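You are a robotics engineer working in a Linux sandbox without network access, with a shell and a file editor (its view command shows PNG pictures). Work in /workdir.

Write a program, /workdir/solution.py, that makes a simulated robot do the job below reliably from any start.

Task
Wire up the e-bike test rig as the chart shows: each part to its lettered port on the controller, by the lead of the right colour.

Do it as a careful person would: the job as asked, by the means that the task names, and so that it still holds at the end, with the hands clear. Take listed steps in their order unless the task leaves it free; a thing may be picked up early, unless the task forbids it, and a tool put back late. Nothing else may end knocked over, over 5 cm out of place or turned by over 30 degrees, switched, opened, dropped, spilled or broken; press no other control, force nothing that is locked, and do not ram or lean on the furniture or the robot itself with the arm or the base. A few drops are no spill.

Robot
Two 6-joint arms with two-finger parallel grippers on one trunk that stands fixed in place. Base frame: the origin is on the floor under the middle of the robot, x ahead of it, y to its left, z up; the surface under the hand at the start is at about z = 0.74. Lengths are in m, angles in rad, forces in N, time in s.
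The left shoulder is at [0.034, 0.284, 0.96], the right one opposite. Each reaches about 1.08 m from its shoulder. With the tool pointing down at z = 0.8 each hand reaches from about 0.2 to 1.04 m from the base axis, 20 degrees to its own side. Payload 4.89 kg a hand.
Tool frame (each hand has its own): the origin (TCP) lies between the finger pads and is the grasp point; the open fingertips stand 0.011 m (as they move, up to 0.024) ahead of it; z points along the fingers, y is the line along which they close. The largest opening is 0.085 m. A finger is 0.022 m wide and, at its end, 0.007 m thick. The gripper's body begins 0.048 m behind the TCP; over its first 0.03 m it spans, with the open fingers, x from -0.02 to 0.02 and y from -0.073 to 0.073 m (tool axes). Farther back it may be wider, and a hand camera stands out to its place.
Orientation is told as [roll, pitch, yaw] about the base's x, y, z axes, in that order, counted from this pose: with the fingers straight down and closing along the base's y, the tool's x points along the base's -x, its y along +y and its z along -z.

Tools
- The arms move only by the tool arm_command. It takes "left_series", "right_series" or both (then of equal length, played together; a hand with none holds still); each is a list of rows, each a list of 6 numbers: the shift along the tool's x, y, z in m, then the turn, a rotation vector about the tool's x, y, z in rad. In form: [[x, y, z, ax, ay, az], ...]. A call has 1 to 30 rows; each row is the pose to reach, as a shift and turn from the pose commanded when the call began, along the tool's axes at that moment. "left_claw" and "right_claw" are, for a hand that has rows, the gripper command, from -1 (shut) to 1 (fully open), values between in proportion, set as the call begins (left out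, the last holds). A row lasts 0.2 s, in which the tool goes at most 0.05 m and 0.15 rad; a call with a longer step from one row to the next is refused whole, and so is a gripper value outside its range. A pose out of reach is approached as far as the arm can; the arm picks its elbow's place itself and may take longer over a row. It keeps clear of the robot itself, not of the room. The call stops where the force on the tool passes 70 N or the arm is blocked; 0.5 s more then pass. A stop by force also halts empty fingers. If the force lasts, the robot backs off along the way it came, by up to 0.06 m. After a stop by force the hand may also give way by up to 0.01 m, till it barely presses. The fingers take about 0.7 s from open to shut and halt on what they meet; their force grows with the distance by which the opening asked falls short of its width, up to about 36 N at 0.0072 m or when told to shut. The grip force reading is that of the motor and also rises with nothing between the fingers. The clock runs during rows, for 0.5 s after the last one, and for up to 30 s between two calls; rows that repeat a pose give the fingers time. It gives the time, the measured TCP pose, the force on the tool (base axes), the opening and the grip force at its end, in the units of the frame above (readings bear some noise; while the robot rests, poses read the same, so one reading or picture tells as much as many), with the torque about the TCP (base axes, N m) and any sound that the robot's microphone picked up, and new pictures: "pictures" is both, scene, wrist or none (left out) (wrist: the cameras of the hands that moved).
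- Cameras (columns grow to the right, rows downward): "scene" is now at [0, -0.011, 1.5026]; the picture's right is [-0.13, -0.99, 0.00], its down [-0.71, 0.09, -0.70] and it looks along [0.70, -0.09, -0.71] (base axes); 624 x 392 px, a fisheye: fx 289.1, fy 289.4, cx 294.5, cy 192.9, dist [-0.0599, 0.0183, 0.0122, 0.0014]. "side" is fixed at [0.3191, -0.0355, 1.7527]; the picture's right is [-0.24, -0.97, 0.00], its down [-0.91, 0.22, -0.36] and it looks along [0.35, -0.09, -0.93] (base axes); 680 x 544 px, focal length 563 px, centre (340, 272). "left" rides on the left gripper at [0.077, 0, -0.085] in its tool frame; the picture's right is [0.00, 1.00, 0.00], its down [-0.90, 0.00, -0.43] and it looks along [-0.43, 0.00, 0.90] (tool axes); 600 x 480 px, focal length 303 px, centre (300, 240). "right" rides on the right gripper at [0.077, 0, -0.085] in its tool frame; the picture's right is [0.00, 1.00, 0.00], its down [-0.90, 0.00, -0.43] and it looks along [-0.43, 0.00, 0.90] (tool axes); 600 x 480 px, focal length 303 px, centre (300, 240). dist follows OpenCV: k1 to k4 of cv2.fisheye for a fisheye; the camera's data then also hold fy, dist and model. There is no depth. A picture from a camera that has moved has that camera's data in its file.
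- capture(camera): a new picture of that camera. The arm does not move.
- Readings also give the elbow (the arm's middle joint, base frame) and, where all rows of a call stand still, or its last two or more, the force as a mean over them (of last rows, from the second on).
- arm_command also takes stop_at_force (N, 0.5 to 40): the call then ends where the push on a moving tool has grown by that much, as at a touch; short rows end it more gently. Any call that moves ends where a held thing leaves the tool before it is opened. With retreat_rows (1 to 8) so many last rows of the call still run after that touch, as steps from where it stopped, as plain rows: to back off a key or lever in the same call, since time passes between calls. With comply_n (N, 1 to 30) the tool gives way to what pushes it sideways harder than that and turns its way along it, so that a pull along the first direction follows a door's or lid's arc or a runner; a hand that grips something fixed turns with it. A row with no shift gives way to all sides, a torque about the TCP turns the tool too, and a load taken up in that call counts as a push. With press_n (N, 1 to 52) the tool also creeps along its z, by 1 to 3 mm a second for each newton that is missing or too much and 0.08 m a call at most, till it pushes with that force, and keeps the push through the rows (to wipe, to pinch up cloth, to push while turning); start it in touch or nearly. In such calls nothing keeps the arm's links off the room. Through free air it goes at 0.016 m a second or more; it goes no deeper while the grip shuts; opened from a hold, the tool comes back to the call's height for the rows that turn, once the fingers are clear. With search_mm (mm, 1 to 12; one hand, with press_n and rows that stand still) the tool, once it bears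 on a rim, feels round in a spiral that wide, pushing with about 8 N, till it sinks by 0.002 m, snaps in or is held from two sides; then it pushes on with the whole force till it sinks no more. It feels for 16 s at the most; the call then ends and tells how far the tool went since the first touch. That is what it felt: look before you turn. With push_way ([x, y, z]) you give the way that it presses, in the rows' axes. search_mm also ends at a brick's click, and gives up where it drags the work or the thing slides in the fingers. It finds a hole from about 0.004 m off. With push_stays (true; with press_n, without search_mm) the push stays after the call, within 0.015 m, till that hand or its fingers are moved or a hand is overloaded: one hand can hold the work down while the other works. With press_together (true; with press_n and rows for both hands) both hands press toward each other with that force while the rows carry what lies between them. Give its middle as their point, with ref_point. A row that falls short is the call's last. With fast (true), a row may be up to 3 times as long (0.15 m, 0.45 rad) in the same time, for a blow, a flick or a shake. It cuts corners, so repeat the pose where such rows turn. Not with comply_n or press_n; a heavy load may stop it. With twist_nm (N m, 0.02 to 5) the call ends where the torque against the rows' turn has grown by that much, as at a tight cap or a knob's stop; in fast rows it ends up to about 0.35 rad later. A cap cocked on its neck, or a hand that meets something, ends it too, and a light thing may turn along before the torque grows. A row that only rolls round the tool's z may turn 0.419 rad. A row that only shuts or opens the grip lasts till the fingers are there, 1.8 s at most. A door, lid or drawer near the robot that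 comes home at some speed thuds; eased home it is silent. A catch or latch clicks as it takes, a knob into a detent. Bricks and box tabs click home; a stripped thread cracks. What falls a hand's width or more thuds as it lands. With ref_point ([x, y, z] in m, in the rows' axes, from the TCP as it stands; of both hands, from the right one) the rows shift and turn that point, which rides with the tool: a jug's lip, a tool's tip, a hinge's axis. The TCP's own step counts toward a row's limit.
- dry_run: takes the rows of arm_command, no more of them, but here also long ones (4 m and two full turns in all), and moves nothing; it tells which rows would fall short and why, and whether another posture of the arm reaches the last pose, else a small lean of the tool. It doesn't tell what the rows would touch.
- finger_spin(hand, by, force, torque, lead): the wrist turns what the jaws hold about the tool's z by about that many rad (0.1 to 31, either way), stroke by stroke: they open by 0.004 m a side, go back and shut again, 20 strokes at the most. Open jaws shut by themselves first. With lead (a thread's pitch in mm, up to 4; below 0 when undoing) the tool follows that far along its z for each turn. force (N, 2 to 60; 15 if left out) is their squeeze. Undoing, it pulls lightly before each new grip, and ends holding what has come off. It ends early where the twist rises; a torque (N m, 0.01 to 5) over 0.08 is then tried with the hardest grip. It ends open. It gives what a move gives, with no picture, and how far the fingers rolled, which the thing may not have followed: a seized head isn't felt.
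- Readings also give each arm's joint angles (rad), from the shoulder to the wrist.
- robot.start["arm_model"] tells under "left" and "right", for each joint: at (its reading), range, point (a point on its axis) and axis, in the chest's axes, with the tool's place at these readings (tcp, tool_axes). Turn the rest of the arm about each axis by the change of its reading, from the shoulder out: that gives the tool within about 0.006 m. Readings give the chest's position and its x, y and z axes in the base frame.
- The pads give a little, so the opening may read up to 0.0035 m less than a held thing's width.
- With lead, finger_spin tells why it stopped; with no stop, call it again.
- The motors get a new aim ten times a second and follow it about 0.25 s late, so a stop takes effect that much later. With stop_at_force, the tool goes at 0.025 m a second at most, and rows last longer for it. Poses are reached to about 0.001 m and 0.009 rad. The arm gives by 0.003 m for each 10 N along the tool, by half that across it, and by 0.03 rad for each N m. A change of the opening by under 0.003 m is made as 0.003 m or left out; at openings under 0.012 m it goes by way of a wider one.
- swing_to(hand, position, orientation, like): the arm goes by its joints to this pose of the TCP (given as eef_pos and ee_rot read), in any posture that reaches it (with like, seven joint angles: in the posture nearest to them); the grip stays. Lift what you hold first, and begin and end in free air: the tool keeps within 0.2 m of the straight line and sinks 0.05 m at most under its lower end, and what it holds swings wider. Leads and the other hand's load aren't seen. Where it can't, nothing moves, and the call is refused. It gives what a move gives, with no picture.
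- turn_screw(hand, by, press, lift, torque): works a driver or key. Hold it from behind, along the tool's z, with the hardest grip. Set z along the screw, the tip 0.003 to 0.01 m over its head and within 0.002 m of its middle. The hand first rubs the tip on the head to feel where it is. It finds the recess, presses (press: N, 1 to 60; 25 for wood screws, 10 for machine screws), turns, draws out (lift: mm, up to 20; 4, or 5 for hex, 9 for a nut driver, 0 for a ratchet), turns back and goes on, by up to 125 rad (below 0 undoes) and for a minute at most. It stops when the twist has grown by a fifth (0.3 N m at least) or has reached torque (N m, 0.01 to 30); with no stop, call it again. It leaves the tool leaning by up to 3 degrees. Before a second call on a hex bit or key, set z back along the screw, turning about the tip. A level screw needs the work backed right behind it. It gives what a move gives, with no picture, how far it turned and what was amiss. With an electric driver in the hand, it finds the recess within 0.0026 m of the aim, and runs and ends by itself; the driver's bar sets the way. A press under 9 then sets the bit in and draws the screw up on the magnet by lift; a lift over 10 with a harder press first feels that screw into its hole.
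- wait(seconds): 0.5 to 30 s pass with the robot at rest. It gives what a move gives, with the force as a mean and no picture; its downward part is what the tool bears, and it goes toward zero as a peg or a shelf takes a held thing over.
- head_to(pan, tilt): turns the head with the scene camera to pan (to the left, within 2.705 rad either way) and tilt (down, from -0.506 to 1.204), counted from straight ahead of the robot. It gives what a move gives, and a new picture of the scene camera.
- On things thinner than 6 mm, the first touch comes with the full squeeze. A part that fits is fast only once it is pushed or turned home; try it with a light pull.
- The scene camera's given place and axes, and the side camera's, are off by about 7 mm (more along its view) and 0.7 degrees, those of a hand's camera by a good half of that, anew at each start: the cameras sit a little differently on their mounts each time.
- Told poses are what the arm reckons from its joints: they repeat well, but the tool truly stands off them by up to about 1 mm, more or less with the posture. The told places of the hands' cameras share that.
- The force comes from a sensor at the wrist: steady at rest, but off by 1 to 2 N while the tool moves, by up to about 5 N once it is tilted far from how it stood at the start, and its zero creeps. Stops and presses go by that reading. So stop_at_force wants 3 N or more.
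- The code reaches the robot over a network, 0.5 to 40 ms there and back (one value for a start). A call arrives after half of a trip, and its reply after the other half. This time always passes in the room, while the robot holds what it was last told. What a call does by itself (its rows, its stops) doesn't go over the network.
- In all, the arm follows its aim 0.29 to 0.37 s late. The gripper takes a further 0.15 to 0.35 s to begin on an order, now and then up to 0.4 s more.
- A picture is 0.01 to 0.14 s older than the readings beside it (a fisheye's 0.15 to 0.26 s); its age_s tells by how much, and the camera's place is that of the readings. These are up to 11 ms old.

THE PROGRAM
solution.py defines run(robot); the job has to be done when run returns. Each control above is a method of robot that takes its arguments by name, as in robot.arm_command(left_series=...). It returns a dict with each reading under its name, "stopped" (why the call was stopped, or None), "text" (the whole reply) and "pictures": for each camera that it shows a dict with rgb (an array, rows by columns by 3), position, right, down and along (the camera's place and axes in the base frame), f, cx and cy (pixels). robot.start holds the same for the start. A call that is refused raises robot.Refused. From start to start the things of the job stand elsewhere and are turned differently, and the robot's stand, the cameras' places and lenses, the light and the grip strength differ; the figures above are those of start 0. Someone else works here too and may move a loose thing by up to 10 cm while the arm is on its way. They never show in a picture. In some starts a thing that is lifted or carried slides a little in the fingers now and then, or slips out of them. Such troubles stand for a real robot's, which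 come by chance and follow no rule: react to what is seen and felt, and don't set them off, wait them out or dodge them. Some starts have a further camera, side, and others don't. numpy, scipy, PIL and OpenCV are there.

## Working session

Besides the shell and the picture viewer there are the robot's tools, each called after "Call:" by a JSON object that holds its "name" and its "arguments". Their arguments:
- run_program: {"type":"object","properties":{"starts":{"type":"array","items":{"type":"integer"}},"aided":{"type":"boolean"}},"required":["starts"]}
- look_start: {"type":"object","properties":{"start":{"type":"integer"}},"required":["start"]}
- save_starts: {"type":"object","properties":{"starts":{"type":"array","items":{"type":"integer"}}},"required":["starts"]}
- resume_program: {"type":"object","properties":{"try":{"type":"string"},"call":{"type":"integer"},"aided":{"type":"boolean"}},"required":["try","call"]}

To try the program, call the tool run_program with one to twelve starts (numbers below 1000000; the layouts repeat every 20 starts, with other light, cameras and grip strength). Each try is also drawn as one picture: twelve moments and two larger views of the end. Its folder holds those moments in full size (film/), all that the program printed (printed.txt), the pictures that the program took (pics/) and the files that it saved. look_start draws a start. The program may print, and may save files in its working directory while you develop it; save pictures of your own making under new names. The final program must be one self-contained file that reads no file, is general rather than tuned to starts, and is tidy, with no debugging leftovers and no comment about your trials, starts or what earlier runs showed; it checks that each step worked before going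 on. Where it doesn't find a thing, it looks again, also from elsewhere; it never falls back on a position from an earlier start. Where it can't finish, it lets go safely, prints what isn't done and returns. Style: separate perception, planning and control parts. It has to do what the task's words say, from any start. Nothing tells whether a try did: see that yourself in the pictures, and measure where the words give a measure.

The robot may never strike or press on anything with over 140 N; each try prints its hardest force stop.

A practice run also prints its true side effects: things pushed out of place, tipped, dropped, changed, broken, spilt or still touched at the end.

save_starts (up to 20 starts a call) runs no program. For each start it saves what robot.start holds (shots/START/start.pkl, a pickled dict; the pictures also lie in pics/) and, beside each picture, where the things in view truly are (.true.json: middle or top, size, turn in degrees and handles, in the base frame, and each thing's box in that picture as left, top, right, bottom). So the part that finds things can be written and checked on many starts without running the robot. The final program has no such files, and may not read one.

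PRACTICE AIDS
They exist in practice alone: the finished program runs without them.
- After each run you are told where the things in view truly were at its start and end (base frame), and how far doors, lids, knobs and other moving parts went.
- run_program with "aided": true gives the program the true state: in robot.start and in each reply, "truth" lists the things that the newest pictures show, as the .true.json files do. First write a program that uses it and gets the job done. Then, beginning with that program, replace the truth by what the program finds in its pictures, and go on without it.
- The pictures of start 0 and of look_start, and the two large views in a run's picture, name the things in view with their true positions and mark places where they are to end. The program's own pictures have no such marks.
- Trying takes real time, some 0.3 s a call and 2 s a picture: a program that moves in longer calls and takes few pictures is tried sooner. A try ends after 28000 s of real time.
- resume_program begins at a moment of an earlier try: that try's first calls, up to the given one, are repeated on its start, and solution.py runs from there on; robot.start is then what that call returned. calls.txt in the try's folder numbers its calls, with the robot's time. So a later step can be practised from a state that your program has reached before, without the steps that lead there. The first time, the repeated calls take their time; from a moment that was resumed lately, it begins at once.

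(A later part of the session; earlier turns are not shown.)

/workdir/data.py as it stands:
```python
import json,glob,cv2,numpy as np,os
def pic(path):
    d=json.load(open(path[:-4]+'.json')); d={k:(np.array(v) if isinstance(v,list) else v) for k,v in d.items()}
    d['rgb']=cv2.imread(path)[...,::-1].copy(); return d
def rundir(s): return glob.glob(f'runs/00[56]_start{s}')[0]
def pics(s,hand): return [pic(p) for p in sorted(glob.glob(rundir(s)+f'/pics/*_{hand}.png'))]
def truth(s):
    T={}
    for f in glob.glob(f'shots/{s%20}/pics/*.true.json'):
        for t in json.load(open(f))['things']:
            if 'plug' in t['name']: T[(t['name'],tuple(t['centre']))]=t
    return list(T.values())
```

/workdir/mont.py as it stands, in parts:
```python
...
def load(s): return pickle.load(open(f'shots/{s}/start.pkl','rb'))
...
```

View /workdir/v/a.png

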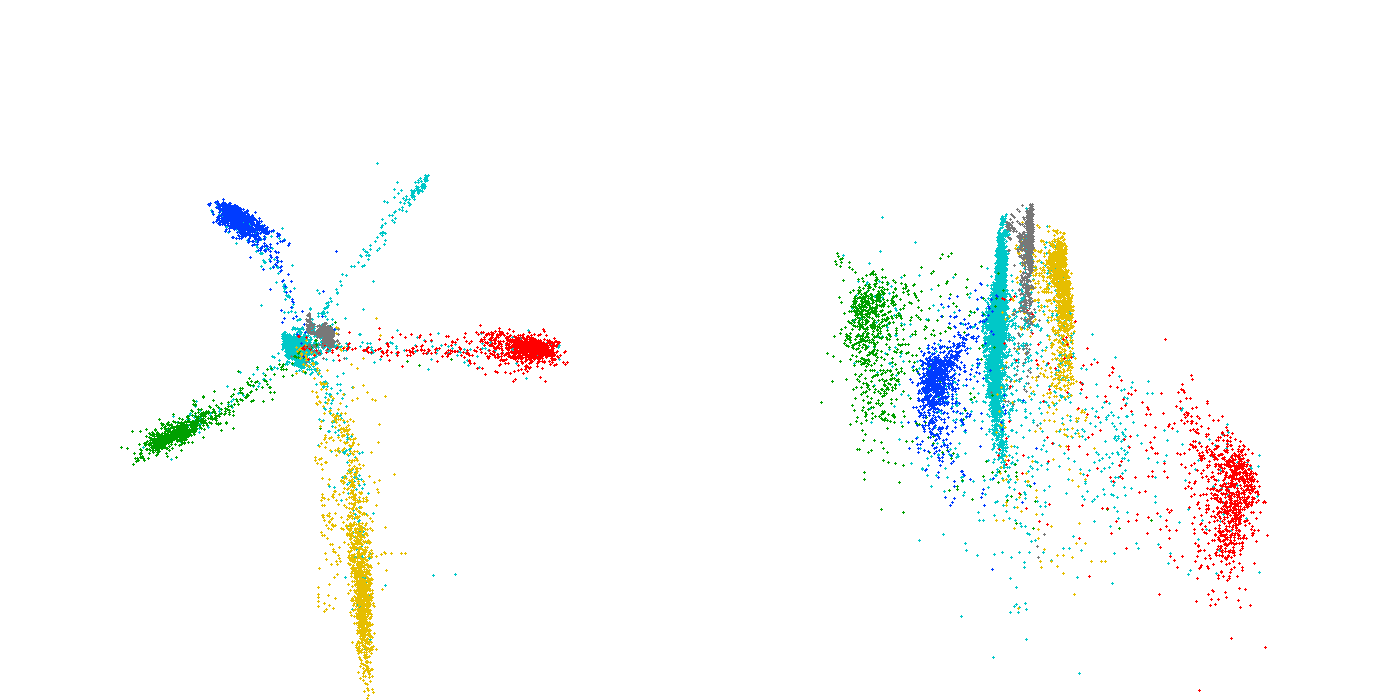

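```bash
cd /workdir; cat > src/00_head.py <<'E'
"""Wires the e-bike test rig as its chart shows.

Lengths are in m, angles in rad, forces in N.  The file has four parts: geometry,
perception (pictures to things), planning (things to choices) and control (the arms).
"""
import itertools
from dataclasses import dataclass, field

import cv2
import numpy as np
from PIL import Image, ImageDraw, ImageFont
from scipy import ndimage
from scipy.optimize import least_squares, linear_sum_assignment, minimize
from scipy.spatial import cKDTree
from scipy.spatial.transform import Rotation

# =============================================================================================
# Geometry
# =============================================================================================

TABLE_Z = 0.74
UP = np.array([0.0, 0.0, 1.0])

# The sockets, from left to right along the rig's front, counted from its middle.
SOCKET_OFFSETS = np.array([0.335, 0.255, 0.175, 0.095, 0.057, 0.019,
                           -0.019, -0.057, -0.095, -0.175, -0.255, -0.335])
PART_SOCKETS = (0, 1, 2, 9, 10, 11)
PORT_SOCKETS = (3, 4, 5, 6, 7, 8)
SOCKET_HEIGHT = 0.034
SOCKET_WIDTH = 0.0065
RIG_HALF_LENGTH = 0.38
RIG_FACE_HEIGHT = 0.06

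# A plug, along its axis from the middle of its coloured body.
PLUG_RADIUS = 0.0065
BODY_HALF = 0.0135
PIN_END = 0.0225
BOOT_END = -0.0235
CORD_RADIUS = 0.0022

TOOL_DOWN = np.diag([-1.0, 1.0, -1.0])


def turn(vector):
    return Rotation.from_rotvec(vector).as_matrix()


def tool_axes(yaw=0.0, pitch=0.0, roll=0.0):
    return Rotation.from_euler("xyz", [roll, pitch, yaw]).as_matrix() @ TOOL_DOWN


def heading(yaw):
    return np.array([np.cos(yaw), np.sin(yaw), 0.0])


def wrap(angle):
    return (angle + np.pi) % (2 * np.pi) - np.pi


def ramp(value, low, high):
    return np.clip((value - low) / (high - low), 0.0, 1.0)


@dataclass
class Rig:
    """The rig's front: the middle of its row of sockets, and the way that plugs go in."""
    middle: np.ndarray
    yaw: float

    @property
    def inward(self):
        return heading(self.yaw)

    @property
    def leftward(self):
        return heading(self.yaw + np.pi / 2)

    @property
    def table_z(self):
        return self.middle[2] - SOCKET_HEIGHT

    def point(self, out, left, height):
        """The point so far out from the front, to the left of its middle and over the table."""
        out, left, height = (np.asarray(a, float)[..., None] for a in (out, left, height))
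        return self.middle - out * self.inward + left * self.leftward + (height - SOCKET_HEIGHT) * UP

    def local(self, points):
        """The inverse of point, with out, left and height along the last axis."""
        axes = np.array([-self.inward, self.leftward, UP])
        return (np.asarray(points) - self.middle) @ axes.T + SOCKET_HEIGHT * UP

    def socket(self, index):
        return self.point(0.0, SOCKET_OFFSETS[index], SOCKET_HEIGHT)


E
cat > src/10_view.py <<'E'
# =============================================================================================
# Perception: hand camera pictures
# =============================================================================================

@dataclass
class Mount:
    """A hand camera's place and axes (columns: right, down, along) in its tool's frame."""
    place: np.ndarray
    axes: np.ndarray

    def corrected(self, error):
        return Mount(self.place + error[:3], turn(error[3:6]) @ self.axes)


@dataclass
class View:
    """A hand camera's picture with the pose of the tool that carried it."""
    rgb: np.ndarray
    focal: float
    centre: np.ndarray
    tcp: np.ndarray
    tool: np.ndarray
    mount: Mount

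    @property
    def eye(self):
        return self.tcp + self.tool @ self.mount.place

    @property
    def axes(self):
        return self.tool @ self.mount.axes

    def with_mount(self, mount):
        return View(self.rgb, self.focal, self.centre, self.tcp, self.tool, mount)

    def project(self, points):
        seen = (np.asarray(points) - self.eye) @ self.axes
        return self.centre + self.focal * seen[..., :2] / np.maximum(seen[..., 2:], 1e-3)

    def rays(self, pixels):
        flat = (np.asarray(pixels, float) - self.centre) / self.focal
        return np.concatenate([flat, np.ones_like(flat[..., :1])], -1) @ self.axes.T

    def on_plane(self, pixels, point, normal):
        """Where the pixels' rays meet a plane; very far away for those that don't."""
        rays = self.rays(pixels)
        slope = rays @ normal
        reach = ((point - self.eye) @ normal) / np.where(np.abs(slope) < 1e-6, 1e-6, slope)
        return self.eye + rays * np.where(reach > 0, reach, 1e3)[..., None]

    def on_level(self, pixels, z):
        return self.on_plane(pixels, z * UP, UP)

    def pixel_grid(self):
        rows, columns = np.indices(self.rgb.shape[:2])
        return np.stack([columns, rows], -1)

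    def sample(self, image, points):
        """The values of a one-channel image of this view at points; zero outside of it."""
        pixels = self.project(points)
        return ndimage.map_coordinates(image, [pixels[..., 1], pixels[..., 0]], order=1)

    def grey(self):
        return self.rgb.astype(np.float32).mean(-1)

    def clear_of_gripper(self):
        """1 for the pixels that the wide open gripper does not cover, else 0."""
        clear = np.ones(self.rgb.shape[:2], np.uint8)
        boxes = [((-0.040, 0.040), (-0.09, 0.09), (-0.075, -0.056))]
        for side in (1, -1):
            boxes.append(((-0.013, 0.013), (0.040 * side, 0.056 * side), (-0.03, 0.013)))
            boxes.append(((-0.021, 0.021), (0.041 * side, 0.080 * side), (-0.07, -0.022)))
        for box in boxes:
            corners = self.tcp + np.array(list(itertools.product(*box))) @ self.tool.T
            cv2.fillConvexPoly(clear, cv2.convexHull(self.project(corners).astype(np.int32)), 0)
        return clear


# =============================================================================================
# Perception: the rig
# =============================================================================================

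def find_dark_spots(view):
    """The centres and sizes (pixels) of small, solid, dark ovals on a light ground."""
    grey = cv2.GaussianBlur(view.grey(), (0, 0), 0.7)
    ground = cv2.morphologyEx(grey, cv2.MORPH_CLOSE, cv2.getStructuringElement(cv2.MORPH_ELLIPSE, (27, 27)))
    dark = 1 - grey / (ground + 1)
    labels, _ = ndimage.label(dark > 0.33)
    spots = []
    for index, (rows, columns) in enumerate(ndimage.find_objects(labels), 1):
        if (min(rows.start, columns.start) < 4 or rows.stop > grey.shape[0] - 4
                or columns.stop > grey.shape[1] - 4
                or max(rows.stop - rows.start, columns.stop - columns.start) > 30):
            continue
        window = np.s_[rows.start - 2:rows.stop + 2, columns.start - 2:columns.stop + 2]
        blob = labels[window] == index
        depth = dark[window][blob].max()
        weight = ramp(dark[window], 0.4 * depth, 0.75 * depth) * ndimage.binary_dilation(blob)
        area = weight.sum()
        if area < 4 or depth < 0.45:
            continue
        grid = np.indices(weight.shape).reshape(2, -1)[::-1]
        middle = grid @ weight.ravel() / area
        spread = np.cov(grid, aweights=weight.ravel(), bias=True) + np.eye(2) / 12
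        if area > 0.85 * 4 * np.pi * np.sqrt(np.linalg.det(spread)):
            spots.append([*(middle + [columns.start - 2, rows.start - 2]), 4 * np.sqrt(spread[0, 0])])
    return np.array(spots).reshape(-1, 3)


def socket_candidates(view, z):
    """The dark spots that would be as wide as sockets if they lay at the sockets' height."""
    spots = find_dark_spots(view)
    places = view.on_level(spots[:, :2], z)
    widths = spots[:, 2] * ((places - view.eye) @ view.axes[:, 2]) / view.focal
    return places[(widths > 0.6 * SOCKET_WIDTH) & (widths < 1.5 * SOCKET_WIDTH)]


def find_rig(views):
    """The pose at which the rig's row of sockets best explains the dark spots, or None."""
    z = TABLE_Z + SOCKET_HEIGHT
    places = np.concatenate([socket_candidates(view, z) for view in views])
    if len(places) < 6:
        return None
    tree = cKDTree(places[:, :2])
    best, best_score = None, 0.0
    for first, second in itertools.permutations(places, 2):
        across = first - second
        span = np.linalg.norm(across)
        yaw = np.arctan2(-across[0], across[1])
        if not 0.1 < span < 0.4 or abs(yaw) > 0.5:
            continue
        for offset in SOCKET_OFFSETS:
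            rig = Rig(first - offset * across / span, yaw)
            misses, nearest = tree.query(rig.socket(np.arange(12))[:, :2])
            score = np.exp(-0.5 * (misses / 0.008) ** 2).sum()
            if score > best_score:
                best, best_score = (nearest, misses < 0.016), score
    if best is None or best[1].sum() < 9:
        return None
    nearest, found = best
    line = np.polyfit(SOCKET_OFFSETS[found], places[nearest[found]], 1)
    return Rig(line[1], float(np.arctan2(-line[0, 0], line[0, 1])))


def match_sockets(view, spots, rig, tolerance):
    """The sockets that show as dark spots within a tolerance (m) of their places, and the spots."""
    if len(spots) == 0:
        return np.zeros(0, int), np.zeros((0, 2))
    sockets = rig.socket(np.arange(12))
    scale = view.focal / np.maximum((sockets - view.eye) @ view.axes[:, 2], 0.02)
    misses = np.linalg.norm(view.project(sockets)[:, None] - spots[None, :, :2], axis=-1) / scale[:, None]
    widths = spots[None, :, 2] / scale[:, None]
    misses[(widths < 0.6 * SOCKET_WIDTH) | (widths > 1.6 * SOCKET_WIDTH)] = np.inf
    found = np.flatnonzero(misses.min(1) < tolerance)
    return found, spots[misses.argmin(1)[found], :2]


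def calibrate(views, rig, table_z=None):
    """Fits one camera's mount and the rig's pose to the sockets in its views.

    Returns both and the number of sightings that agree with them.
    """
    spots = [find_dark_spots(view) for view in views]
    told, first = views[0].mount, rig
    height, height_spread = (TABLE_Z, 0.003) if table_z is None else (table_z, 0.0002)

    def unpack(x):
        return told.corrected(x), Rig(first.middle + x[6:9], first.yaw + x[9]), x[10:].reshape(-1, 3)

    def sighting_errors(x, matches):
        mount, guess, sags = unpack(x)
        return np.concatenate([view.with_mount(mount).project(guess.socket(found) + sag) - pixels
                               for view, sag, (found, pixels) in zip(views, sags, matches)])

    def residuals(x, matches):
        errors = sighting_errors(x, matches).ravel() / 0.3
        priors = [x[:3] / 0.004, x[3:6] / 0.007, x[10:] / 0.0003, x[[6, 7, 9]] / 0.1,
                  [(unpack(x)[1].table_z - height) / height_spread]]
        return np.concatenate([errors / (1 + errors ** 2 / 4) ** 0.25, *priors])

    x = np.zeros(10 + 3 * len(views))
    for tolerance in (0.012, 0.006, 0.0025):
        mount, rig, _ = unpack(x)
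        matches = [match_sockets(view.with_mount(mount), seen, rig, tolerance)
                   for view, seen in zip(views, spots)]
        x = least_squares(residuals, x, args=(matches,), x_scale=0.001, max_nfev=30).x
    mount, rig, _ = unpack(x)
    return mount, rig, int((np.linalg.norm(sighting_errors(x, matches), axis=1) < 1.5).sum())


E
cat > lib.py <<'E'
import glob,os
for _f in sorted(glob.glob('/workdir/src/*.py')): exec(compile(open(_f).read(),_f,'exec'))
import data,pickle
_a=np.arcsin(0.4301)
NOM=Mount(np.array([0.077,0,-0.085]),np.array([[0,1,0],[-np.cos(_a),0,-np.sin(_a)],[-np.sin(_a),0,np.cos(_a)]]).T)
def toview(p,mount=NOM):
    B=np.array([p['right'],p['down'],p['along']]).T
    tool=B@NOM.axes.T
    return View(p['rgb'],p['f'],np.array([p['cx'],p['cy']])-0.5,p['position']-tool@NOM.place,tool,mount)
def views(s,h): return [toview(p) for p in data.pics(s,h)]
def sheet(ims,cols,name='v/a.png'):
    ims=list(ims)
    while len(ims)%cols: ims.append(ims[0]*0)
    cv2.imwrite(name,np.vstack([np.hstack(ims[i:i+cols]) for i in range(0,len(ims),cols)])[...,::-1])
E
cat > t_rig.py <<'E'
from lib import *
import time
out={}
for s in range(20,40):
    V={h:views(s,h) for h in ('left','right')}
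    t=time.time(); rig=find_rig([V['left'][1],V['right'][1]]); t=time.time()-t
    if rig is None: print(s,'none'); continue
    line=f'{s} {rig.middle.round(3)} {rig.yaw:.3f} {t:.1f}s'
    for h in V:
        m,r,n=calibrate(V[h][1:],rig,0.74); out[s,h]=(m.place,m.axes,r.middle,r.yaw)
        line+=f' | {r.middle[:2].round(4)} {r.yaw:.3f} n={n} {((m.place-NOM.place)*1000).round(1)}'
    print(line)
pickle.dump(out,open('cal.pkl','wb'))
E
python3 t_rig.py
```

```text
20 [ 0.821 -0.061  0.774] -0.006 0.4s | [ 0.8248 -0.0686] 0.001 n=33 [ 1.8  0.1 -5.3] | [ 0.8236 -0.0712] -0.000 n=30 [2.2 0.  6.3]
21 [ 0.773 -0.017  0.774] -0.007 0.5s | [ 0.7743 -0.0184] -0.000 n=23 [-2.6 -0.1  1.3] | [ 0.7742 -0.0186] -0.001 n=27 [ 0.5  0.  -6.5]
22 [ 0.776 -0.018  0.774] 0.006 0.4s | [ 0.775  -0.0161] 0.001 n=23 [ 2.6 -0.   1.2] | [ 0.7742 -0.0202] 0.001 n=26 [-1.4  0.1  0.2]
23 [ 0.773 -0.02   0.774] 0.013 0.2s | [ 0.7746 -0.0173] 0.000 n=24 [-3.4  0.2 -1.4] | [ 0.7745 -0.0157] -0.001 n=22 [ 0.4  0.  -5.1]
24 none
25 [ 0.823 -0.119  0.774] -0.001 0.3s | [ 0.8258 -0.1195] 0.002 n=26 [ 0.4 -0.1  0.9] | [ 0.8247 -0.1182] 0.001 n=34 [-0.6 -0.   3.7]
26 [ 0.826 -0.073  0.774] 0.008 0.3s | [ 0.8244 -0.0713] 0.000 n=33 [-7.3 -0.1  7.5] | [ 0.8252 -0.0706] -0.000 n=36 [ 1.3 -0.1  5. ]
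27 none
28 [ 0.87  -0.019  0.774] -0.009 0.2s | [ 0.8738 -0.0149] 0.000 n=25 [-0.3 -0.1 -3.6] | [ 0.8736 -0.0212] 0.000 n=33 [ 0.8 -0.1  4. ]
29 [ 0.772 -0.021  0.774] 0.007 0.2s | [ 0.7744 -0.0183] -0.000 n=24 [-2.6  0.   2.9] | [ 0.7752 -0.0199] -0.002 n=24 [-2.2  0.   2.4]
30 [ 0.782 -0.019  0.774] -0.005 0.3s | [ 0.7755 -0.0166] 0.004 n=18 [ 4.3  0.  -2.4] | [ 0.7741 -0.018 ] 0.000 n=22 [ 6.4  0.  -4.5]
31 [ 0.773 -0.018  0.774] 0.015 0.5s | [ 0.7747 -0.0162] 0.001 n=25 [-4.8  0.1  4.4] | [ 0.7739 -0.0176] 0.002 n=24 [-0.2 -0.   6.8]
32 [ 0.881 -0.019  0.774] -0.014 0.2s | [ 0.8736 -0.0162] -0.001 n=31 [ 0.9 -0.   2.3] | [ 0.8753 -0.019 ] -0.002 n=29 [ 2.7 -0.  -2.9]
33 [ 0.771 -0.02   0.774] -0.004 0.4s | [ 0.7747 -0.0223] 0.001 n=23 [-0.1 -0.1 -1.4] | [ 0.7752 -0.0213] 0.001 n=26 [-1.3 -0.   0.2]
34 [ 0.772 -0.02   0.774] 0.001 0.3s | [ 0.7744 -0.0232] 0.000 n=26 [-4.2  0.4  6.2] | [ 0.775  -0.0197] 0.002 n=25 [-4.2 -0.1  5.3]
35 [ 0.768 -0.017  0.774] 0.012 0.5s | [ 0.774  -0.0179] 0.000 n=26 [-3.2 -0.   1.6] | [ 0.7741 -0.0225] 0.001 n=24 [0.3 0.  2.9]
36 [ 0.821 -0.072  0.774] -0.006 0.4s | [ 0.8241 -0.0671] -0.001 n=32 [ 0.1 -0.  -0.5] | [ 0.8238 -0.0696] -0.000 n=35 [-5.8  0.   4.8]
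37 [ 0.786 -0.008  0.774] -0.008 0.4s | [0.8111 0.0052] 0.006 n=2 [ -8.1   0.1 -12.9] | [ 0.7742 -0.0166] 0.001 n=24 [ 3.2 -0.   5.5]
38 [ 0.781 -0.12   0.774] -0.009 0.5s | [ 0.7751 -0.1196] -0.001 n=17 [2.7 0.  2.6] | [ 0.7757 -0.1176] 0.001 n=29 [0.3 0.1 2.4]
39 [ 0.776 -0.021  0.774] -0.018 0.3s | [ 0.7737 -0.0208] 0.000 n=24 [  9.    0.  -10.1] | [ 0.7731 -0.0209] 0.001 n=24 [-1.9 -0.   6.9]
```

```bash
cd /workdir; python3 - <<'E'
import re
s=open('src/10_view.py').read()
s=s.replace('''    misses = np.linalg.norm(view.project(sockets)[:, None] - spots[None, :, :2], axis=-1) / scale[:, None]
    widths = spots[None, :, 2] / scale[:, None]
    misses[(widths < 0.6 * SOCKET_WIDTH) | (widths > 1.6 * SOCKET_WIDTH)] = np.inf
    found = np.flatnonzero(misses.min(1) < tolerance)
    return found, spots[misses.argmin(1)[found], :2]
''','''    shifts = (spots[None, :, :2] - view.project(sockets)[:, None]) / scale[:, None, None]
    widths = spots[None, :, 2] / scale[:, None]
    shifts[(widths < 0.6 * SOCKET_WIDTH) | (widths > 1.5 * SOCKET_WIDTH)] = 1.0
    best, best_score = (np.zeros(0, int), np.zeros((0, 2))), 0.0
    for shift in shifts[np.linalg.norm(shifts, axis=-1) < tolerance]:
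        misses = np.linalg.norm(shifts - shift, axis=-1)
        score = np.exp(-0.5 * (misses.min(1) / 0.002) ** 2).sum() - 0.5 * np.linalg.norm(shift) / tolerance
        if score > best_score:
            found = np.flatnonzero(misses.min(1) < min(tolerance, 0.005))
            best, best_score = (found, spots[misses.argmin(1)[found], :2]), score
    return best
''')
s=s.replace('''"""The sockets that show as dark spots within a tolerance (m) of their places, and the spots."""''','''"""The sockets that show as dark spots, all shifted alike by up to a tolerance (m), and the spots."""''')
s=s.replace("(0.012, 0.006, 0.0025)","(0.018, 0.006, 0.0025)")
open('src/10_view.py','w').write(s)
E
cat > src/20_leads.py <<'E'
# =============================================================================================
# Perception: the leads
# =============================================================================================

# Each lead's tint against the mat: log(red / green) and log(blue / green).
TINTS = {"green": (-0.73, -0.50), "yellow": (0.35, -1.33), "red": (1.34, 0.01),
         "blue": (-0.36, 0.77), "purple": (0.72, 0.95), "white": (0.17, 0.10)}


@dataclass
class Plug:
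    colour: str
    middle: np.ndarray
    yaw: float
    score: float = 0.0

    @property
    def axis(self):
        return heading(self.yaw)

    def point(self, ahead, left=0.0, up=0.0):
        ahead, left, up = (np.asarray(a, float)[..., None] for a in (ahead, left, up))
        return self.middle + ahead * self.axis + left * heading(self.yaw + np.pi / 2) + up * UP


class Sight:
    """A view, with maps (0 to 1) of how much each pixel looks like each lead or like a plug's boot."""

    def __init__(self, view, rig, gripper_open=True):
        self.view, self.rig = view, rig
        self.clear = view.clear_of_gripper() if gripper_open else np.ones(view.rgb.shape[:2], np.uint8)
        floor = rig.local(view.on_level(view.pixel_grid(), rig.table_z))
        self.mat = (floor[..., 0] > 0.008) & (floor[..., 0] < 0.55) & (np.abs(floor[..., 1]) < 0.6)
        self.mat &= self.clear > 0
        self.maps = self._colour_maps()

    def _colour_maps(self):
        smooth = cv2.GaussianBlur(self.view.rgb.astype(np.float32), (0, 0), 0.7)
        logs = np.log(smooth + 8)
        tint = logs[..., [0, 2]] - logs[..., 1:2]
        lit = self.mat & (smooth[..., 1] > 45)
        tint -= np.median(tint[lit], axis=0) if lit.sum() > 500 else np.float32([-0.1, -0.19])
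        grey = smooth.mean(-1)
        small = cv2.resize(grey, None, fx=0.25, fy=0.25, interpolation=cv2.INTER_AREA).astype(np.uint8)
        ground = cv2.resize(cv2.medianBlur(small, 21), grey.shape[::-1]).astype(np.float32)
        lightness = np.log((grey + 4) / (ground + 4))
        strength = np.linalg.norm(tint, axis=-1)
        maps = {}
        for colour, own in TINTS.items():
            full = np.linalg.norm(own)
            along = tint @ np.float32(own) / full
            agreement = along / (strength + 1e-6)
            if colour == "white":
                maps[colour] = (ramp(tint.mean(-1), 0.035, 0.085) * ramp(lightness, 0.0, 0.2)
                                * ramp(strength, 0.45, 0.35) * self.mat)
            else:
                maps[colour] = ramp(along, max(0.22, 0.2 * full), 0.55 * full) * ramp(agreement, 0.90, 0.96)
        maps["boot"] = ramp(lightness, -0.35, -0.75) * ramp(strength, 0.6, 0.4)
        return {name: (values * self.clear).astype(np.float32) for name, values in maps.items()}

    def shows(self, name, points):
        return self.view.sample(self.maps[name], points)


def _patch(aheads, lefts):
    return np.array(list(itertools.product(aheads, lefts))).T


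BODY_PATCH = _patch(np.linspace(-0.011, 0.011, 9), np.linspace(-0.005, 0.005, 5))
FLANK_PATCH = _patch(np.linspace(-0.011, 0.011, 7), [-0.0095, 0.0095])
BOOT_PATCH = _patch([-0.018, -0.020, -0.022], [-0.0015, 0.0, 0.0015])
CORD_PATCH = _patch([-0.028, -0.032, -0.036], [-0.001, 0.001])
PIN_PATCH = _patch([0.020, 0.023, 0.027], [-0.004, 0.0, 0.004])


def plug_likeness(sight, colour, middles, yaws):
    """About 1 for the poses (arrays that broadcast) at which the picture shows such a plug."""
    middles, yaws = np.asarray(middles)[..., None, :], np.asarray(yaws)[..., None, None]
    axis = np.cos(yaws) * [1, 0, 0] + np.sin(yaws) * [0, 1, 0]
    side = np.cross(UP, axis)

    def mean(name, patch):
        return sight.shows(name, middles + patch[0][:, None] * axis + patch[1][:, None] * side).mean(-1)

    return (0.65 * mean(colour, BODY_PATCH) + 0.2 * mean("boot", BOOT_PATCH) + 0.15 * mean(colour, CORD_PATCH)
            - 0.3 * mean(colour, FLANK_PATCH) - 0.2 * mean(colour, PIN_PATCH))


def outline_mismatch(sight, plug):
    """How badly the silhouette of the plug's body fits its colour's map; 0 for a perfect fit."""
    view = sight.view
    ray = plug.middle - view.eye
    ray /= np.linalg.norm(ray)
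    side = np.cross(plug.axis, ray)
    side /= np.linalg.norm(side)
    top = np.cross(plug.axis, side)
    top *= np.sign(top @ -ray)
    behind = np.sign(plug.axis @ ray)
    aheads = np.linspace(-0.011, 0.011, 12)[:, None] * plug.axis
    arcs = np.radians([-70, -55, -40, -25, 0, 25, 40, 55, 70])[:, None]
    rims = PLUG_RADIUS * (np.cos(arcs) * top + np.sin(arcs) * side)
    near = rims[[0, 1, 2, 6, 7, 8]]
    near = near - 2 * (near @ top)[:, None] * top
    edges = [(aheads + PLUG_RADIUS * side, side), (aheads - PLUG_RADIUS * side, -side),
             (rims + behind * BODY_HALF * plug.axis, behind * plug.axis),
             (near - behind * BODY_HALF * plug.axis, -behind * plug.axis)]
    steps = np.array([0.0004, 0.0010, 0.0018])[:, None, None]
    contrast = [(sight.shows(plug.colour, plug.middle + edge - steps * outward)
                 - sight.shows(plug.colour, plug.middle + edge + steps * outward)).mean()
                for edge, outward in edges]
    return 1 - float(np.mean(contrast))


def refine_plug(sight, plug):
    def moved(x):
        return Plug(plug.colour, plug.middle + [x[0], x[1], 0], wrap(plug.yaw + 60 * x[2]), plug.score)

    fit = minimize(lambda x: outline_mismatch(sight, moved(x)), np.zeros(3), method="Nelder-Mead",
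                   options={"initial_simplex": np.vstack([np.zeros(3), 0.0012 * np.eye(3)]),
                            "xatol": 5e-5, "fatol": 1e-3})
    return moved(fit.x) if np.abs(fit.x).max() < 0.006 else plug


def find_plugs(sight, colour, least=0.55):
    """The plugs of a colour that lie on the table in this sight, the clearest first."""
    rig, step = sight.rig, 0.0015
    outs, lefts = np.meshgrid(np.arange(0.0, 0.5, step), np.arange(-0.58, 0.58, step), indexing="ij")
    places = rig.point(outs, lefts, np.full_like(outs, PLUG_RADIUS))
    filled = ndimage.gaussian_filter(sight.shows(colour, places), 0.004 / step)
    peaks = np.argwhere((filled > 0.55) & (filled == ndimage.maximum_filter(filled, 7)))
    nudges = np.array([(a, b, 0) for a in np.arange(-4, 5) for b in np.arange(-4, 5)]) * 0.002
    yaws = np.radians(np.arange(-180, 180, 10))
    plugs = []
    for row, column in sorted(peaks, key=lambda peak: -filled[tuple(peak)])[:10]:
        middles = places[row, column] + nudges
        scores = plug_likeness(sight, colour, middles[:, None], yaws[None])
        i, j = np.unravel_index(scores.argmax(), scores.shape)
        if scores[i, j] > least:
            plugs.append(Plug(colour, middles[i], yaws[j], float(scores[i, j])))
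    kept = []
    for plug in sorted(plugs, key=lambda plug: -plug.score):
        if all(np.linalg.norm(plug.middle - other.middle) > 0.011 for other in kept):
            kept.append(refine_plug(sight, plug))
    return kept


E
cat > t_plug.py <<'E'
from lib import *
import time,sys
cal=pickle.load(open('cal.pkl','rb'))
PAINT={'green':(0,200,0),'red':(255,0,0),'yellow':(255,220,0),'blue':(0,90,255),'white':(255,255,255),'purple':(190,0,255),'boot':(90,90,90)}
def paint(S):
    im=sum(S.maps[c][...,None]*np.array(PAINT[c]) for c in PAINT)+(1-S.clear)[...,None]*np.array([0,40,40])
    return np.clip(im,0,255).astype(np.uint8)
def draw(im,S,p):
    a=S.view.project(p.point([-0.0235,0.0225])).astype(int); cv2.arrowedLine(im,tuple(a[0]),tuple(a[1]),(0,255,255),1,tipLength=0.2)
if __name__=='__main__':
  ims=[];E=[];T=[]
  for s in range(20,40):
    for h in ('left','right'):
        if (s,h) not in cal: continue
        pl,ax,mid,yaw=cal[s,h]; rig=Rig(mid,yaw)
        for k in (0,4):
            v=views(s,h)[k].with_mount(Mount(pl,ax)); t=time.time(); S=Sight(v,rig); im=paint(S); raw=v.rgb.copy()
            tr=data.truth(s)
            for c in TINTS:
                P=find_plugs(S,c); used=set()
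                for p in P:
                    draw(raw,S,p)
                    if c=='purple': continue
                    j=min((j for j in range(len(tr)) if tr[j]['name']==c+' plug'),key=lambda j:np.linalg.norm(tr[j]['centre']-p.middle)); used.add(j)
                    d=p.middle-tr[j]['centre']; e=[d@p.axis*1000,d@heading(p.yaw+np.pi/2)*1000,np.degrees(wrap(p.yaw-np.radians(tr[j]['yaw']+90))),p.score,k]
                    if np.hypot(e[0],e[1])>6 or abs(e[2])>10: print('bad',s,h,k,c,np.round(e,2),v.project(p.middle).round())
                    else: E.append(e)
                for j in range(len(tr)):
                    if tr[j]['name']==c+' plug' and j not in used:
                        q=Plug(c,np.array(tr[j]['centre']),np.radians(tr[j]['yaw']+90))
                        if v.sample(S.clear.astype(float),q.point([-0.035,0,0.025])).min()>0.5: print('miss',s,h,k,c,v.project(q.middle).round(),plug_likeness(S,c,q.middle,q.yaw).round(2))
            T.append(time.time()-t)
            if k==4 and s in (22,30,34,36): ims+=[raw[::-1,::-1],im[::-1,::-1]]
  E=np.array(E)
  for k in (0,4): print(k,np.percentile(E[E[:,4]==k,:4],[1,10,50,90,99],axis=0).round(2))
  print(np.mean(T)); sheet(ims[:12],4)
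E
sed -i "s/rig=find_rig(\[V\['left'\]\[1\],V\['right'\]\[1\]\])/rig=find_rig([V['left'][1],V['right'][1]]) or find_rig([V['left'][3],V['right'][3]])/" t_rig.py; python3 t_rig.py | grep -E "^(24|27|37)"; python3 t_plug.py
```

```text
24 [0.814 0.024 0.774] 0.000 0.3s | [0.8237 0.0291] -0.001 n=28 [-1.7  0.  -6.3] | [0.8247 0.0276] -0.002 n=28 [-0.5 -0.  -5.4]
27 [ 0.865 -0.019  0.774] 0.011 0.4s | [ 0.8753 -0.0174] 0.003 n=24 [-1.   0.1 -0.1] | [ 0.8744 -0.0178] 0.001 n=26 [ 3.6 -0.  -9.6]
37 [ 0.786 -0.008  0.774] -0.008 0.2s | [ 0.7741 -0.0205] 0.001 n=17 [ 3.3  0.  -7.4] | [ 0.7742 -0.0166] 0.001 n=24 [ 3.2 -0.   5.5]
bad 20 right 0 red [ 30.67  21.08 146.43   0.64   0.  ] [527. 251.]
bad 21 right 0 red [  34.75   -7.23 -177.67    0.64    0.  ] [519. 272.]
bad 21 right 0 red [  34.66   -8.96 -175.79    0.64    0.  ] [549. 281.]
bad 22 left 0 blue [ 39.18  -7.84 177.72   0.69   0.  ] [  7. 242.]
bad 23 left 0 blue [ 35.39   5.43 177.1    0.66   0.  ] [ 19. 218.]
bad 23 left 0 blue [ -2.53   4.73 -26.47   0.65   0.  ] [  8. 250.]
bad 23 left 0 white [  2.57  -7.88 153.23   0.59   0.  ] [  7. 176.]
bad 23 right 0 red [ 4.0840e+01  1.3000e-01 -1.7386e+02  5.8000e-01  0.0000e+00] [577. 244.]
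bad 25 left 0 blue [ 32.59   6.45 177.28   0.6    0.  ] [ -1. 246.]
bad 25 left 4 yellow [ 35.79  -5.44 177.32   0.64   4.  ] [ 52. 238.]
bad 25 left 4 yellow [ 34.81   6.16 177.58   0.64   4.  ] [ 92. 220.]
bad 25 right 0 red [ 1.13 -0.21 10.58  0.83  0.  ] [594. 282.]
bad 27 left 0 blue [ 33.34   5.99 177.52   0.69   0.  ] [ 47. 278.]
bad 27 left 0 blue [ 34.66   9.07 172.08   0.66   0.  ] [ 61. 256.]
bad 27 left 0 white [ 7.39  3.53 -3.31  0.93  0.  ] [  4. 304.]
bad 27 right 0 red [  39.67   -7.87 -179.92    0.61    0.  ] [571. 265.]
bad 27 right 4 yellow [ 38.89   7.99 163.22   0.68   4.  ] [576. 240.]
bad 27 right 4 yellow [  36.85   -9.65 -175.95    0.66    4.  ] [536. 216.]
bad 27 right 4 red [ 4.2  -4.62 55.33  0.58  4.  ] [591. 259.]
bad 28 left 4 yellow [ 2.84  5.54 -2.62  0.98  4.  ] [241. 296.]
bad 30 left 0 green [5.52 2.84 0.3  0.94 0.  ] [384. 254.]
bad 30 left 0 blue [ 33.67   3.16 176.66   0.66   0.  ] [ 15. 268.]
bad 30 left 0 blue [ 33.97   2.89 177.64   0.61   0.  ] [ 53. 266.]
bad 30 right 0 red [ 32.01  19.09 146.05   0.67   0.  ] [557. 224.]
bad 32 left 0 blue [  -0.58   -3.6  -177.6     0.61    0.  ] [  7. 269.]
bad 32 right 0 white [  35.82   -9.29 -162.89    0.6     0.  ] [200. 265.]
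bad 32 right 4 white [  34.13   -8.26 -165.51    0.66    4.  ] [ 92. 228.]
bad 33 left 4 yellow [  35.35   -2.35 -179.24    0.63    4.  ] [190.  94.]
bad 35 left 0 blue [ 35.43   6.29 174.16   0.69   0.  ] [ 28. 215.]
bad 35 left 0 blue [  36.31  -10.02 -179.84    0.67    0.  ] [  7. 228.]
bad 36 left 4 yellow [ 39.23  -5.99 176.57   0.65   4.  ] [ 76. 227.]
bad 37 left 0 blue [ -3.14   2.88 -30.04   0.61   0.  ] [  6. 239.]
0 [[-2.15 -3.32 -4.44  0.72]
 [-1.11 -1.72 -1.32  0.82]
 [ 0.82  1.02 -0.01  0.91]
 [ 2.7   3.47  1.35  0.97]
 [ 4.63  4.46  4.48  1.  ]]
4 [[-2.67 -3.39 -2.97  0.68]
 [-1.21 -1.62 -0.9   0.87]
 [ 0.51  0.91  0.06  0.95]
 [ 1.91  3.32  0.99  0.99]
 [ 3.08  4.68  2.66  1.  ]]
1.032307630777359
```

View /workdir/v/a.png

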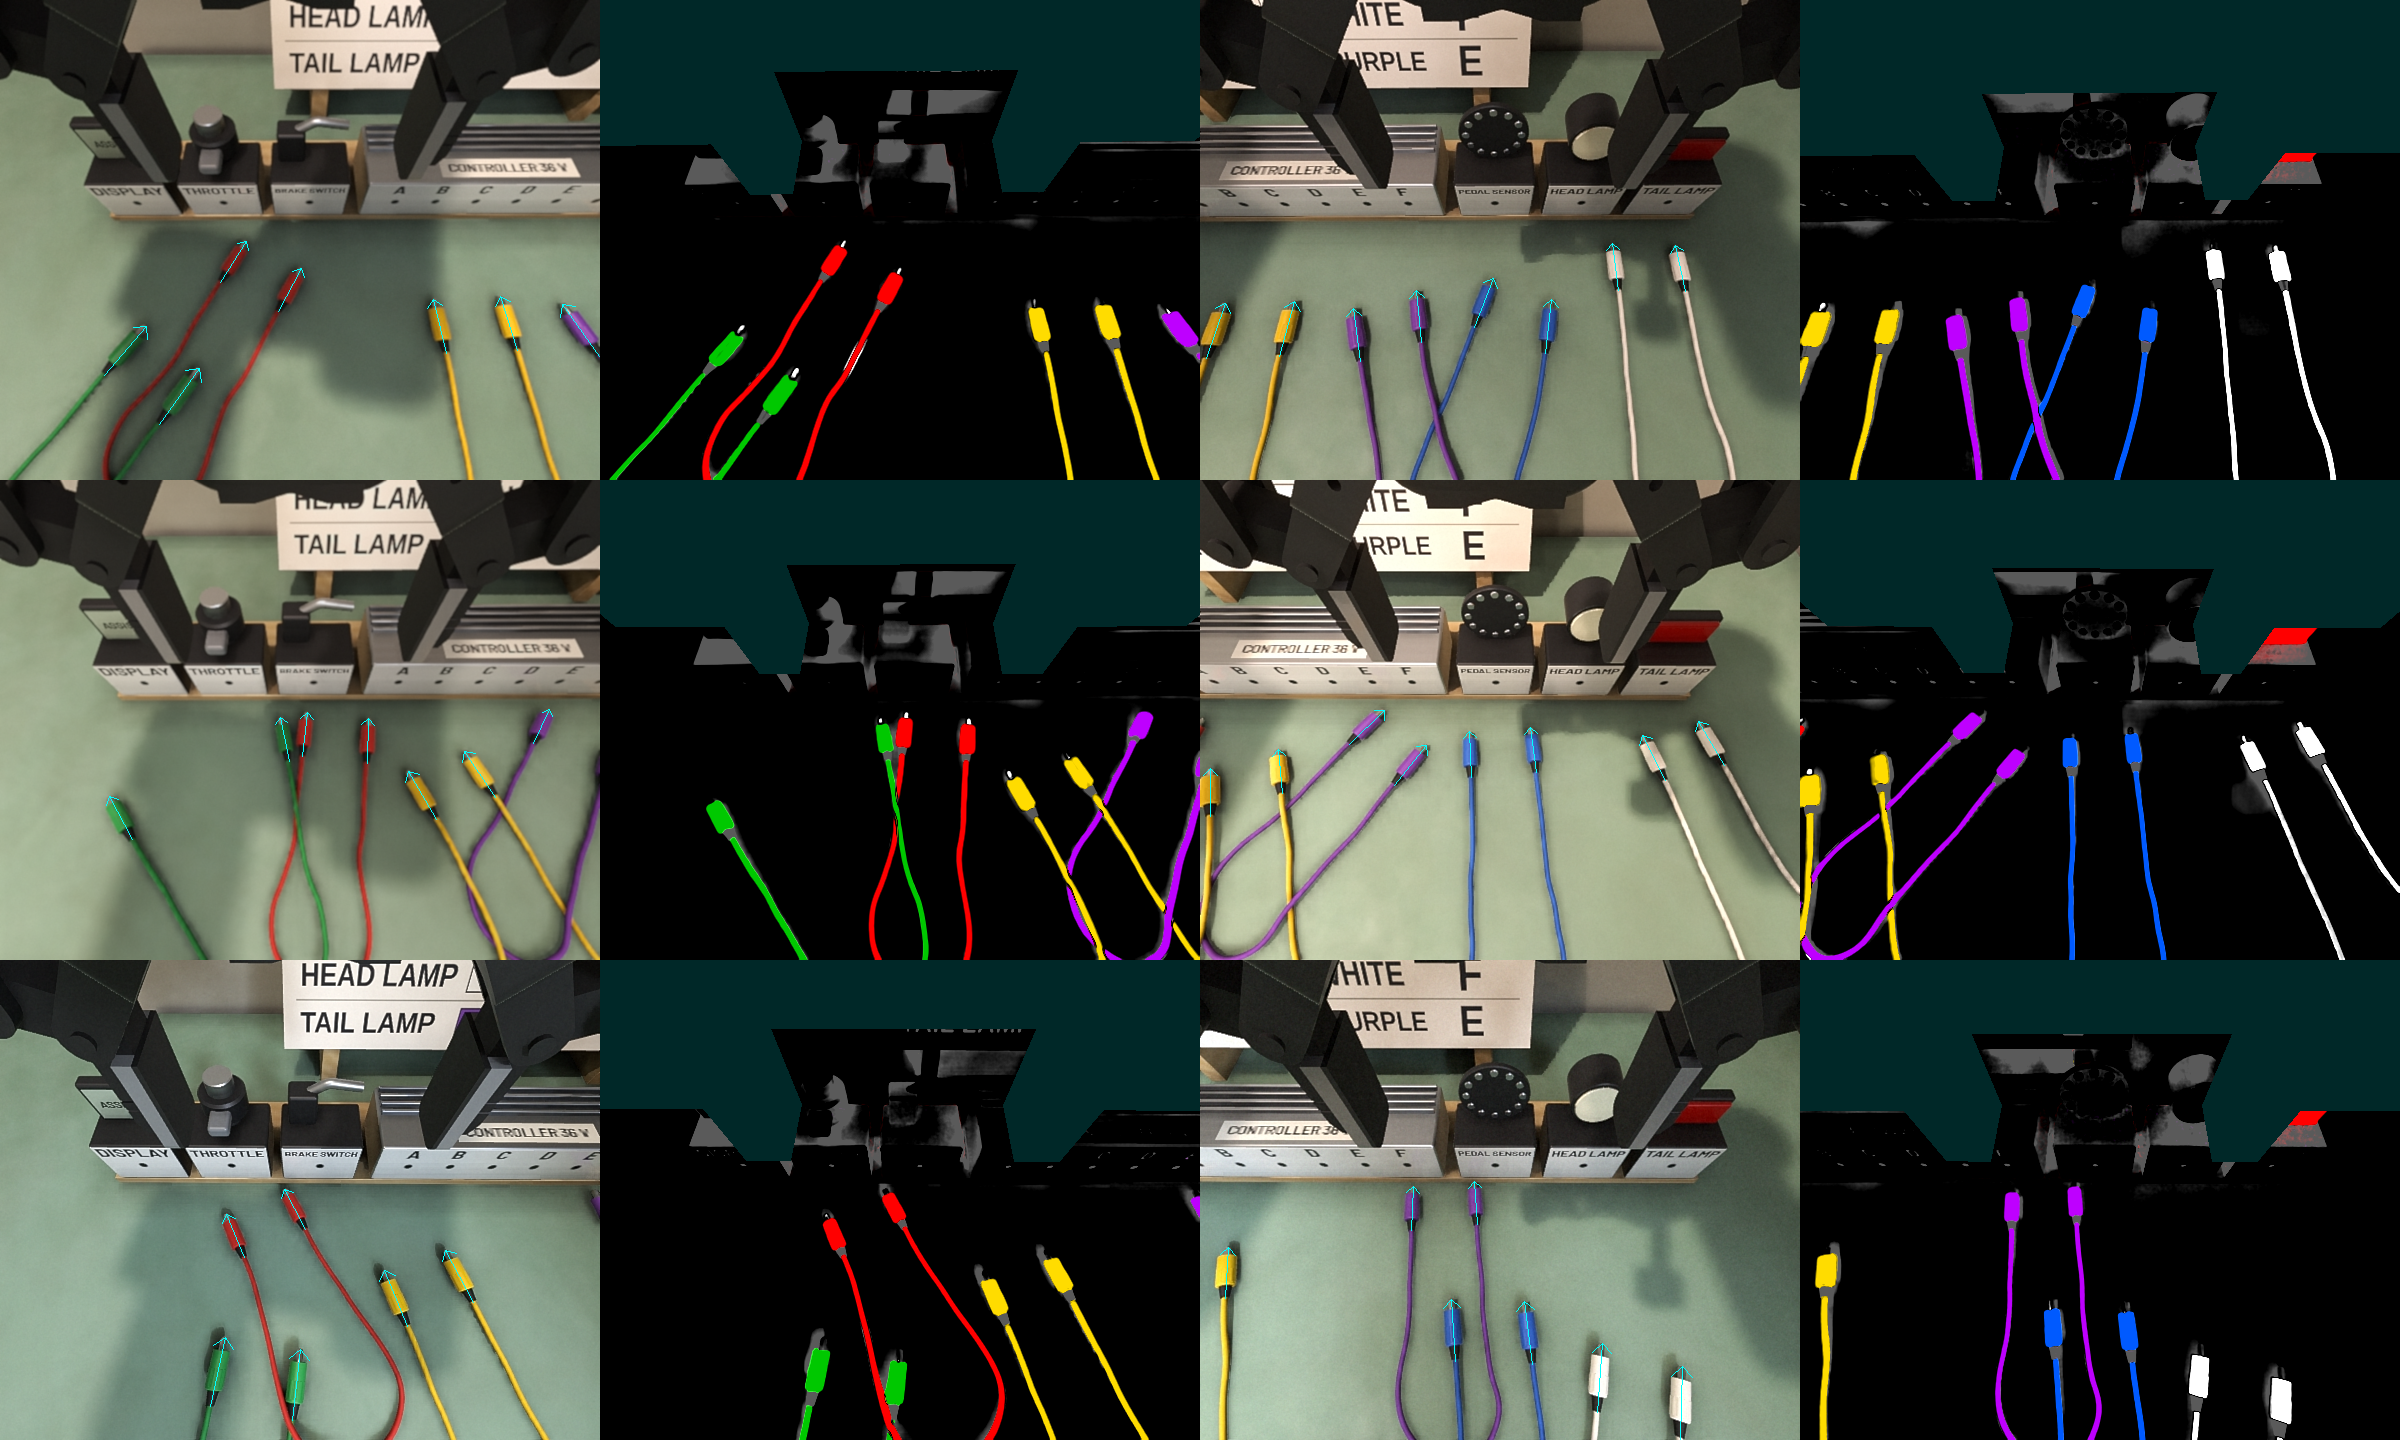

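```bash
cd /workdir; python3 - <<'E'
s=open('src/20_leads.py').read()
s=s.replace('''        if all(np.linalg.norm(plug.middle - other.middle) > 0.011 for other in kept):
''','''        if all(np.linalg.norm(plug.point(ahead) - other.point(ahead)) > apart
               for other in kept for ahead, apart in ((0.0, 0.011), (-0.019, 0.008))):
''')
open('src/20_leads.py','w').write(s)
E
cat > src/50_control.py <<'E'
# =============================================================================================
# Control: the hands
# =============================================================================================

MAX_ROWS = 30
WIDEST_GAP = 0.085


class Hand:
    """One arm's latest readings, and its camera's mount and view of the rig."""

    def __init__(self, side, start):
        self.side = side
        self.sign = 1 if side == "left" else -1
        self.read(start)
        picture = start["pictures"][side]
        axes = np.array([picture["right"], picture["down"], picture["along"]]).T
        self.told_mount = Mount(self.tool.T @ (picture["position"] - self.tcp), self.tool.T @ axes)
        self.mount = self.told_mount
        self.rig = None

    def read(self, reply):
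        roll, pitch, yaw = reply[f"{self.side}_ee_rot"]
        self.tcp = np.array(reply[f"{self.side}_eef_pos"])
        self.tool = tool_axes(yaw, pitch, roll)
        self.force = np.array(reply[f"{self.side}_contact_force"])
        self.gap = reply[f"{self.side}_finger_gap"]
        self.joints = np.array(reply[f"{self.side}_joint angles"])

    def view(self, reply):
        picture = reply["pictures"][self.side]
        axes = np.array([picture["right"], picture["down"], picture["along"]]).T
        centre = np.array([picture["cx"], picture["cy"]]) - 0.5
        return View(picture["rgb"], picture["f"], centre, self.tcp, axes @ self.told_mount.axes.T, self.mount)

    def steps_through(self, poses, stride):
        """Poses no more than a row apart that lead from where the tool is through the given ones."""
        steps, (place, axes) = [], (self.tcp, self.tool)
        for goal, goal_axes in poses:
            swing = Rotation.from_matrix(goal_axes @ axes.T).as_rotvec()
            count = int(np.ceil(max(np.linalg.norm(goal - place) / stride,
                                    np.linalg.norm(swing) / min(0.14, 6 * stride), 1)))
            steps += [(place + (goal - place) * i / count, turn(swing * i / count) @ axes)
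                      for i in range(1, count + 1)]
            place, axes = goal, goal_axes
        return steps


class Arms:
    """Plays paths, given in the base frame, on one or both hands."""

    def __init__(self, robot):
        self.robot = robot
        self.left, self.right = Hand("left", robot.start), Hand("right", robot.start)
        self.hands = (self.left, self.right)
        self.reply = robot.start

    def command(self, **arguments):
        self.reply = self.robot.arm_command(**arguments)
        for hand in self.hands:
            hand.read(self.reply)
        return self.reply

    def follow(self, paths, stride=0.04, gap=None, settle=1, look=False, **options):
        """Leads each hand through its list of (place, axes); False if the move was stopped."""
        steps = {hand: hand.steps_through(poses, stride) for hand, poses in paths.items()}
        count = max(map(len, steps.values())) + settle
        origins = {hand: (hand.tcp, hand.tool) for hand in paths}
        for first in range(0, count, MAX_ROWS):
            arguments = dict(options)
            for hand, poses in steps.items():
                place, axes = origins[hand]
                chunk = [poses[min(i, len(poses) - 1)] for i in range(first, min(count, first + MAX_ROWS))]
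                arguments[f"{hand.side}_series"] = [
                    [*map(float, axes.T @ (goal - place)),
                     *map(float, Rotation.from_matrix(axes.T @ goal_axes).as_rotvec())]
                    for goal, goal_axes in chunk]
                if gap is not None:
                    arguments[f"{hand.side}_claw"] = 2 * gap / WIDEST_GAP - 1
                origins[hand] = chunk[-1]
            if look and first + MAX_ROWS >= count:
                arguments["pictures"] = "wrist"
            if self.command(**arguments)["stopped"]:
                return False
        return True

    def move(self, hand, place, axes=None, **options):
        return self.follow({hand: [(place, hand.tool if axes is None else axes)]}, **options)

    def set_gap(self, hand, gap):
        self.move(hand, hand.tcp, gap=gap, settle=0)

    def look(self, paths, **options):
        """The hands' views at the ends of their paths, or from where they were stopped."""
        if not self.follow(paths, settle=2, look=True, **options):
            self.follow({hand: [(hand.tcp, hand.tool)] for hand in paths}, look=True)
        return [hand.view(self.reply) for hand in paths]


E
cat > dbg.py <<'E'


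def brief(arms,h,tag=''):
    r=arms.reply; n=h.side
    extra=[l[:330] for l in r['text'].split('\n') if not l.startswith(('left_','right_','chest','head','t:','left joints','right joints'))]
    print(tag,r['t'],r[n+'_eef_pos'],r[n+'_ee_rot'],'F',r[n+'_contact_force'],'gap',r[n+'_finger_gap'],*extra)
def true_plugs(robot,c,cam='side'):
    r=robot.capture(camera=cam); print([(t['centre'],t['yaw']+90,t['tilt']) for t in r.get('truth',[]) if t['name']==c+' plug'])
E
cat src/*.py dbg.py > solution.py; cat >> solution.py <<'E'
def run(robot):
    A=Arms(robot); L=A.left
    ax=tool_axes()
    # plug centre is 0.003 ahead of and 0.0205 below the TCP; socket at (0.8255,0.1048,0.774)
    base=np.array([0.7965,0.1041,0.7945])
    way=[-1,0,0]
    for dy,dz,srch in [(0,0,0),(0.002,0,0),(0,-0.0025,0),(0.0035,0,5),(0,0.004,6),(-0.003,-0.003,7)]:
        A.move(L,base+[0,dy,dz],ax,stride=0.01,settle=2); A.move(L,base+[0,dy,dz],ax); brief(A,L,f'pre {dy} {dz}')
        kw=dict(search_mm=srch) if srch else {}
        A.command(left_series=[[0]*6]*(3 if srch else 12),press_n=18,push_way=way,**kw); brief(A,L,' pushed')
        if dy==0 and dz==0:
            for i in range(9):
                A.command(left_series=[[0.0012,0,0,0,0,0]]*2); brief(A,L,'  pull')
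        A.move(L,np.r_[0.788,L.tcp[1:]],stride=0.003); brief(A,L,' out')
    true_plugs(robot,'red','left')
E
```

```text
(no output)
```

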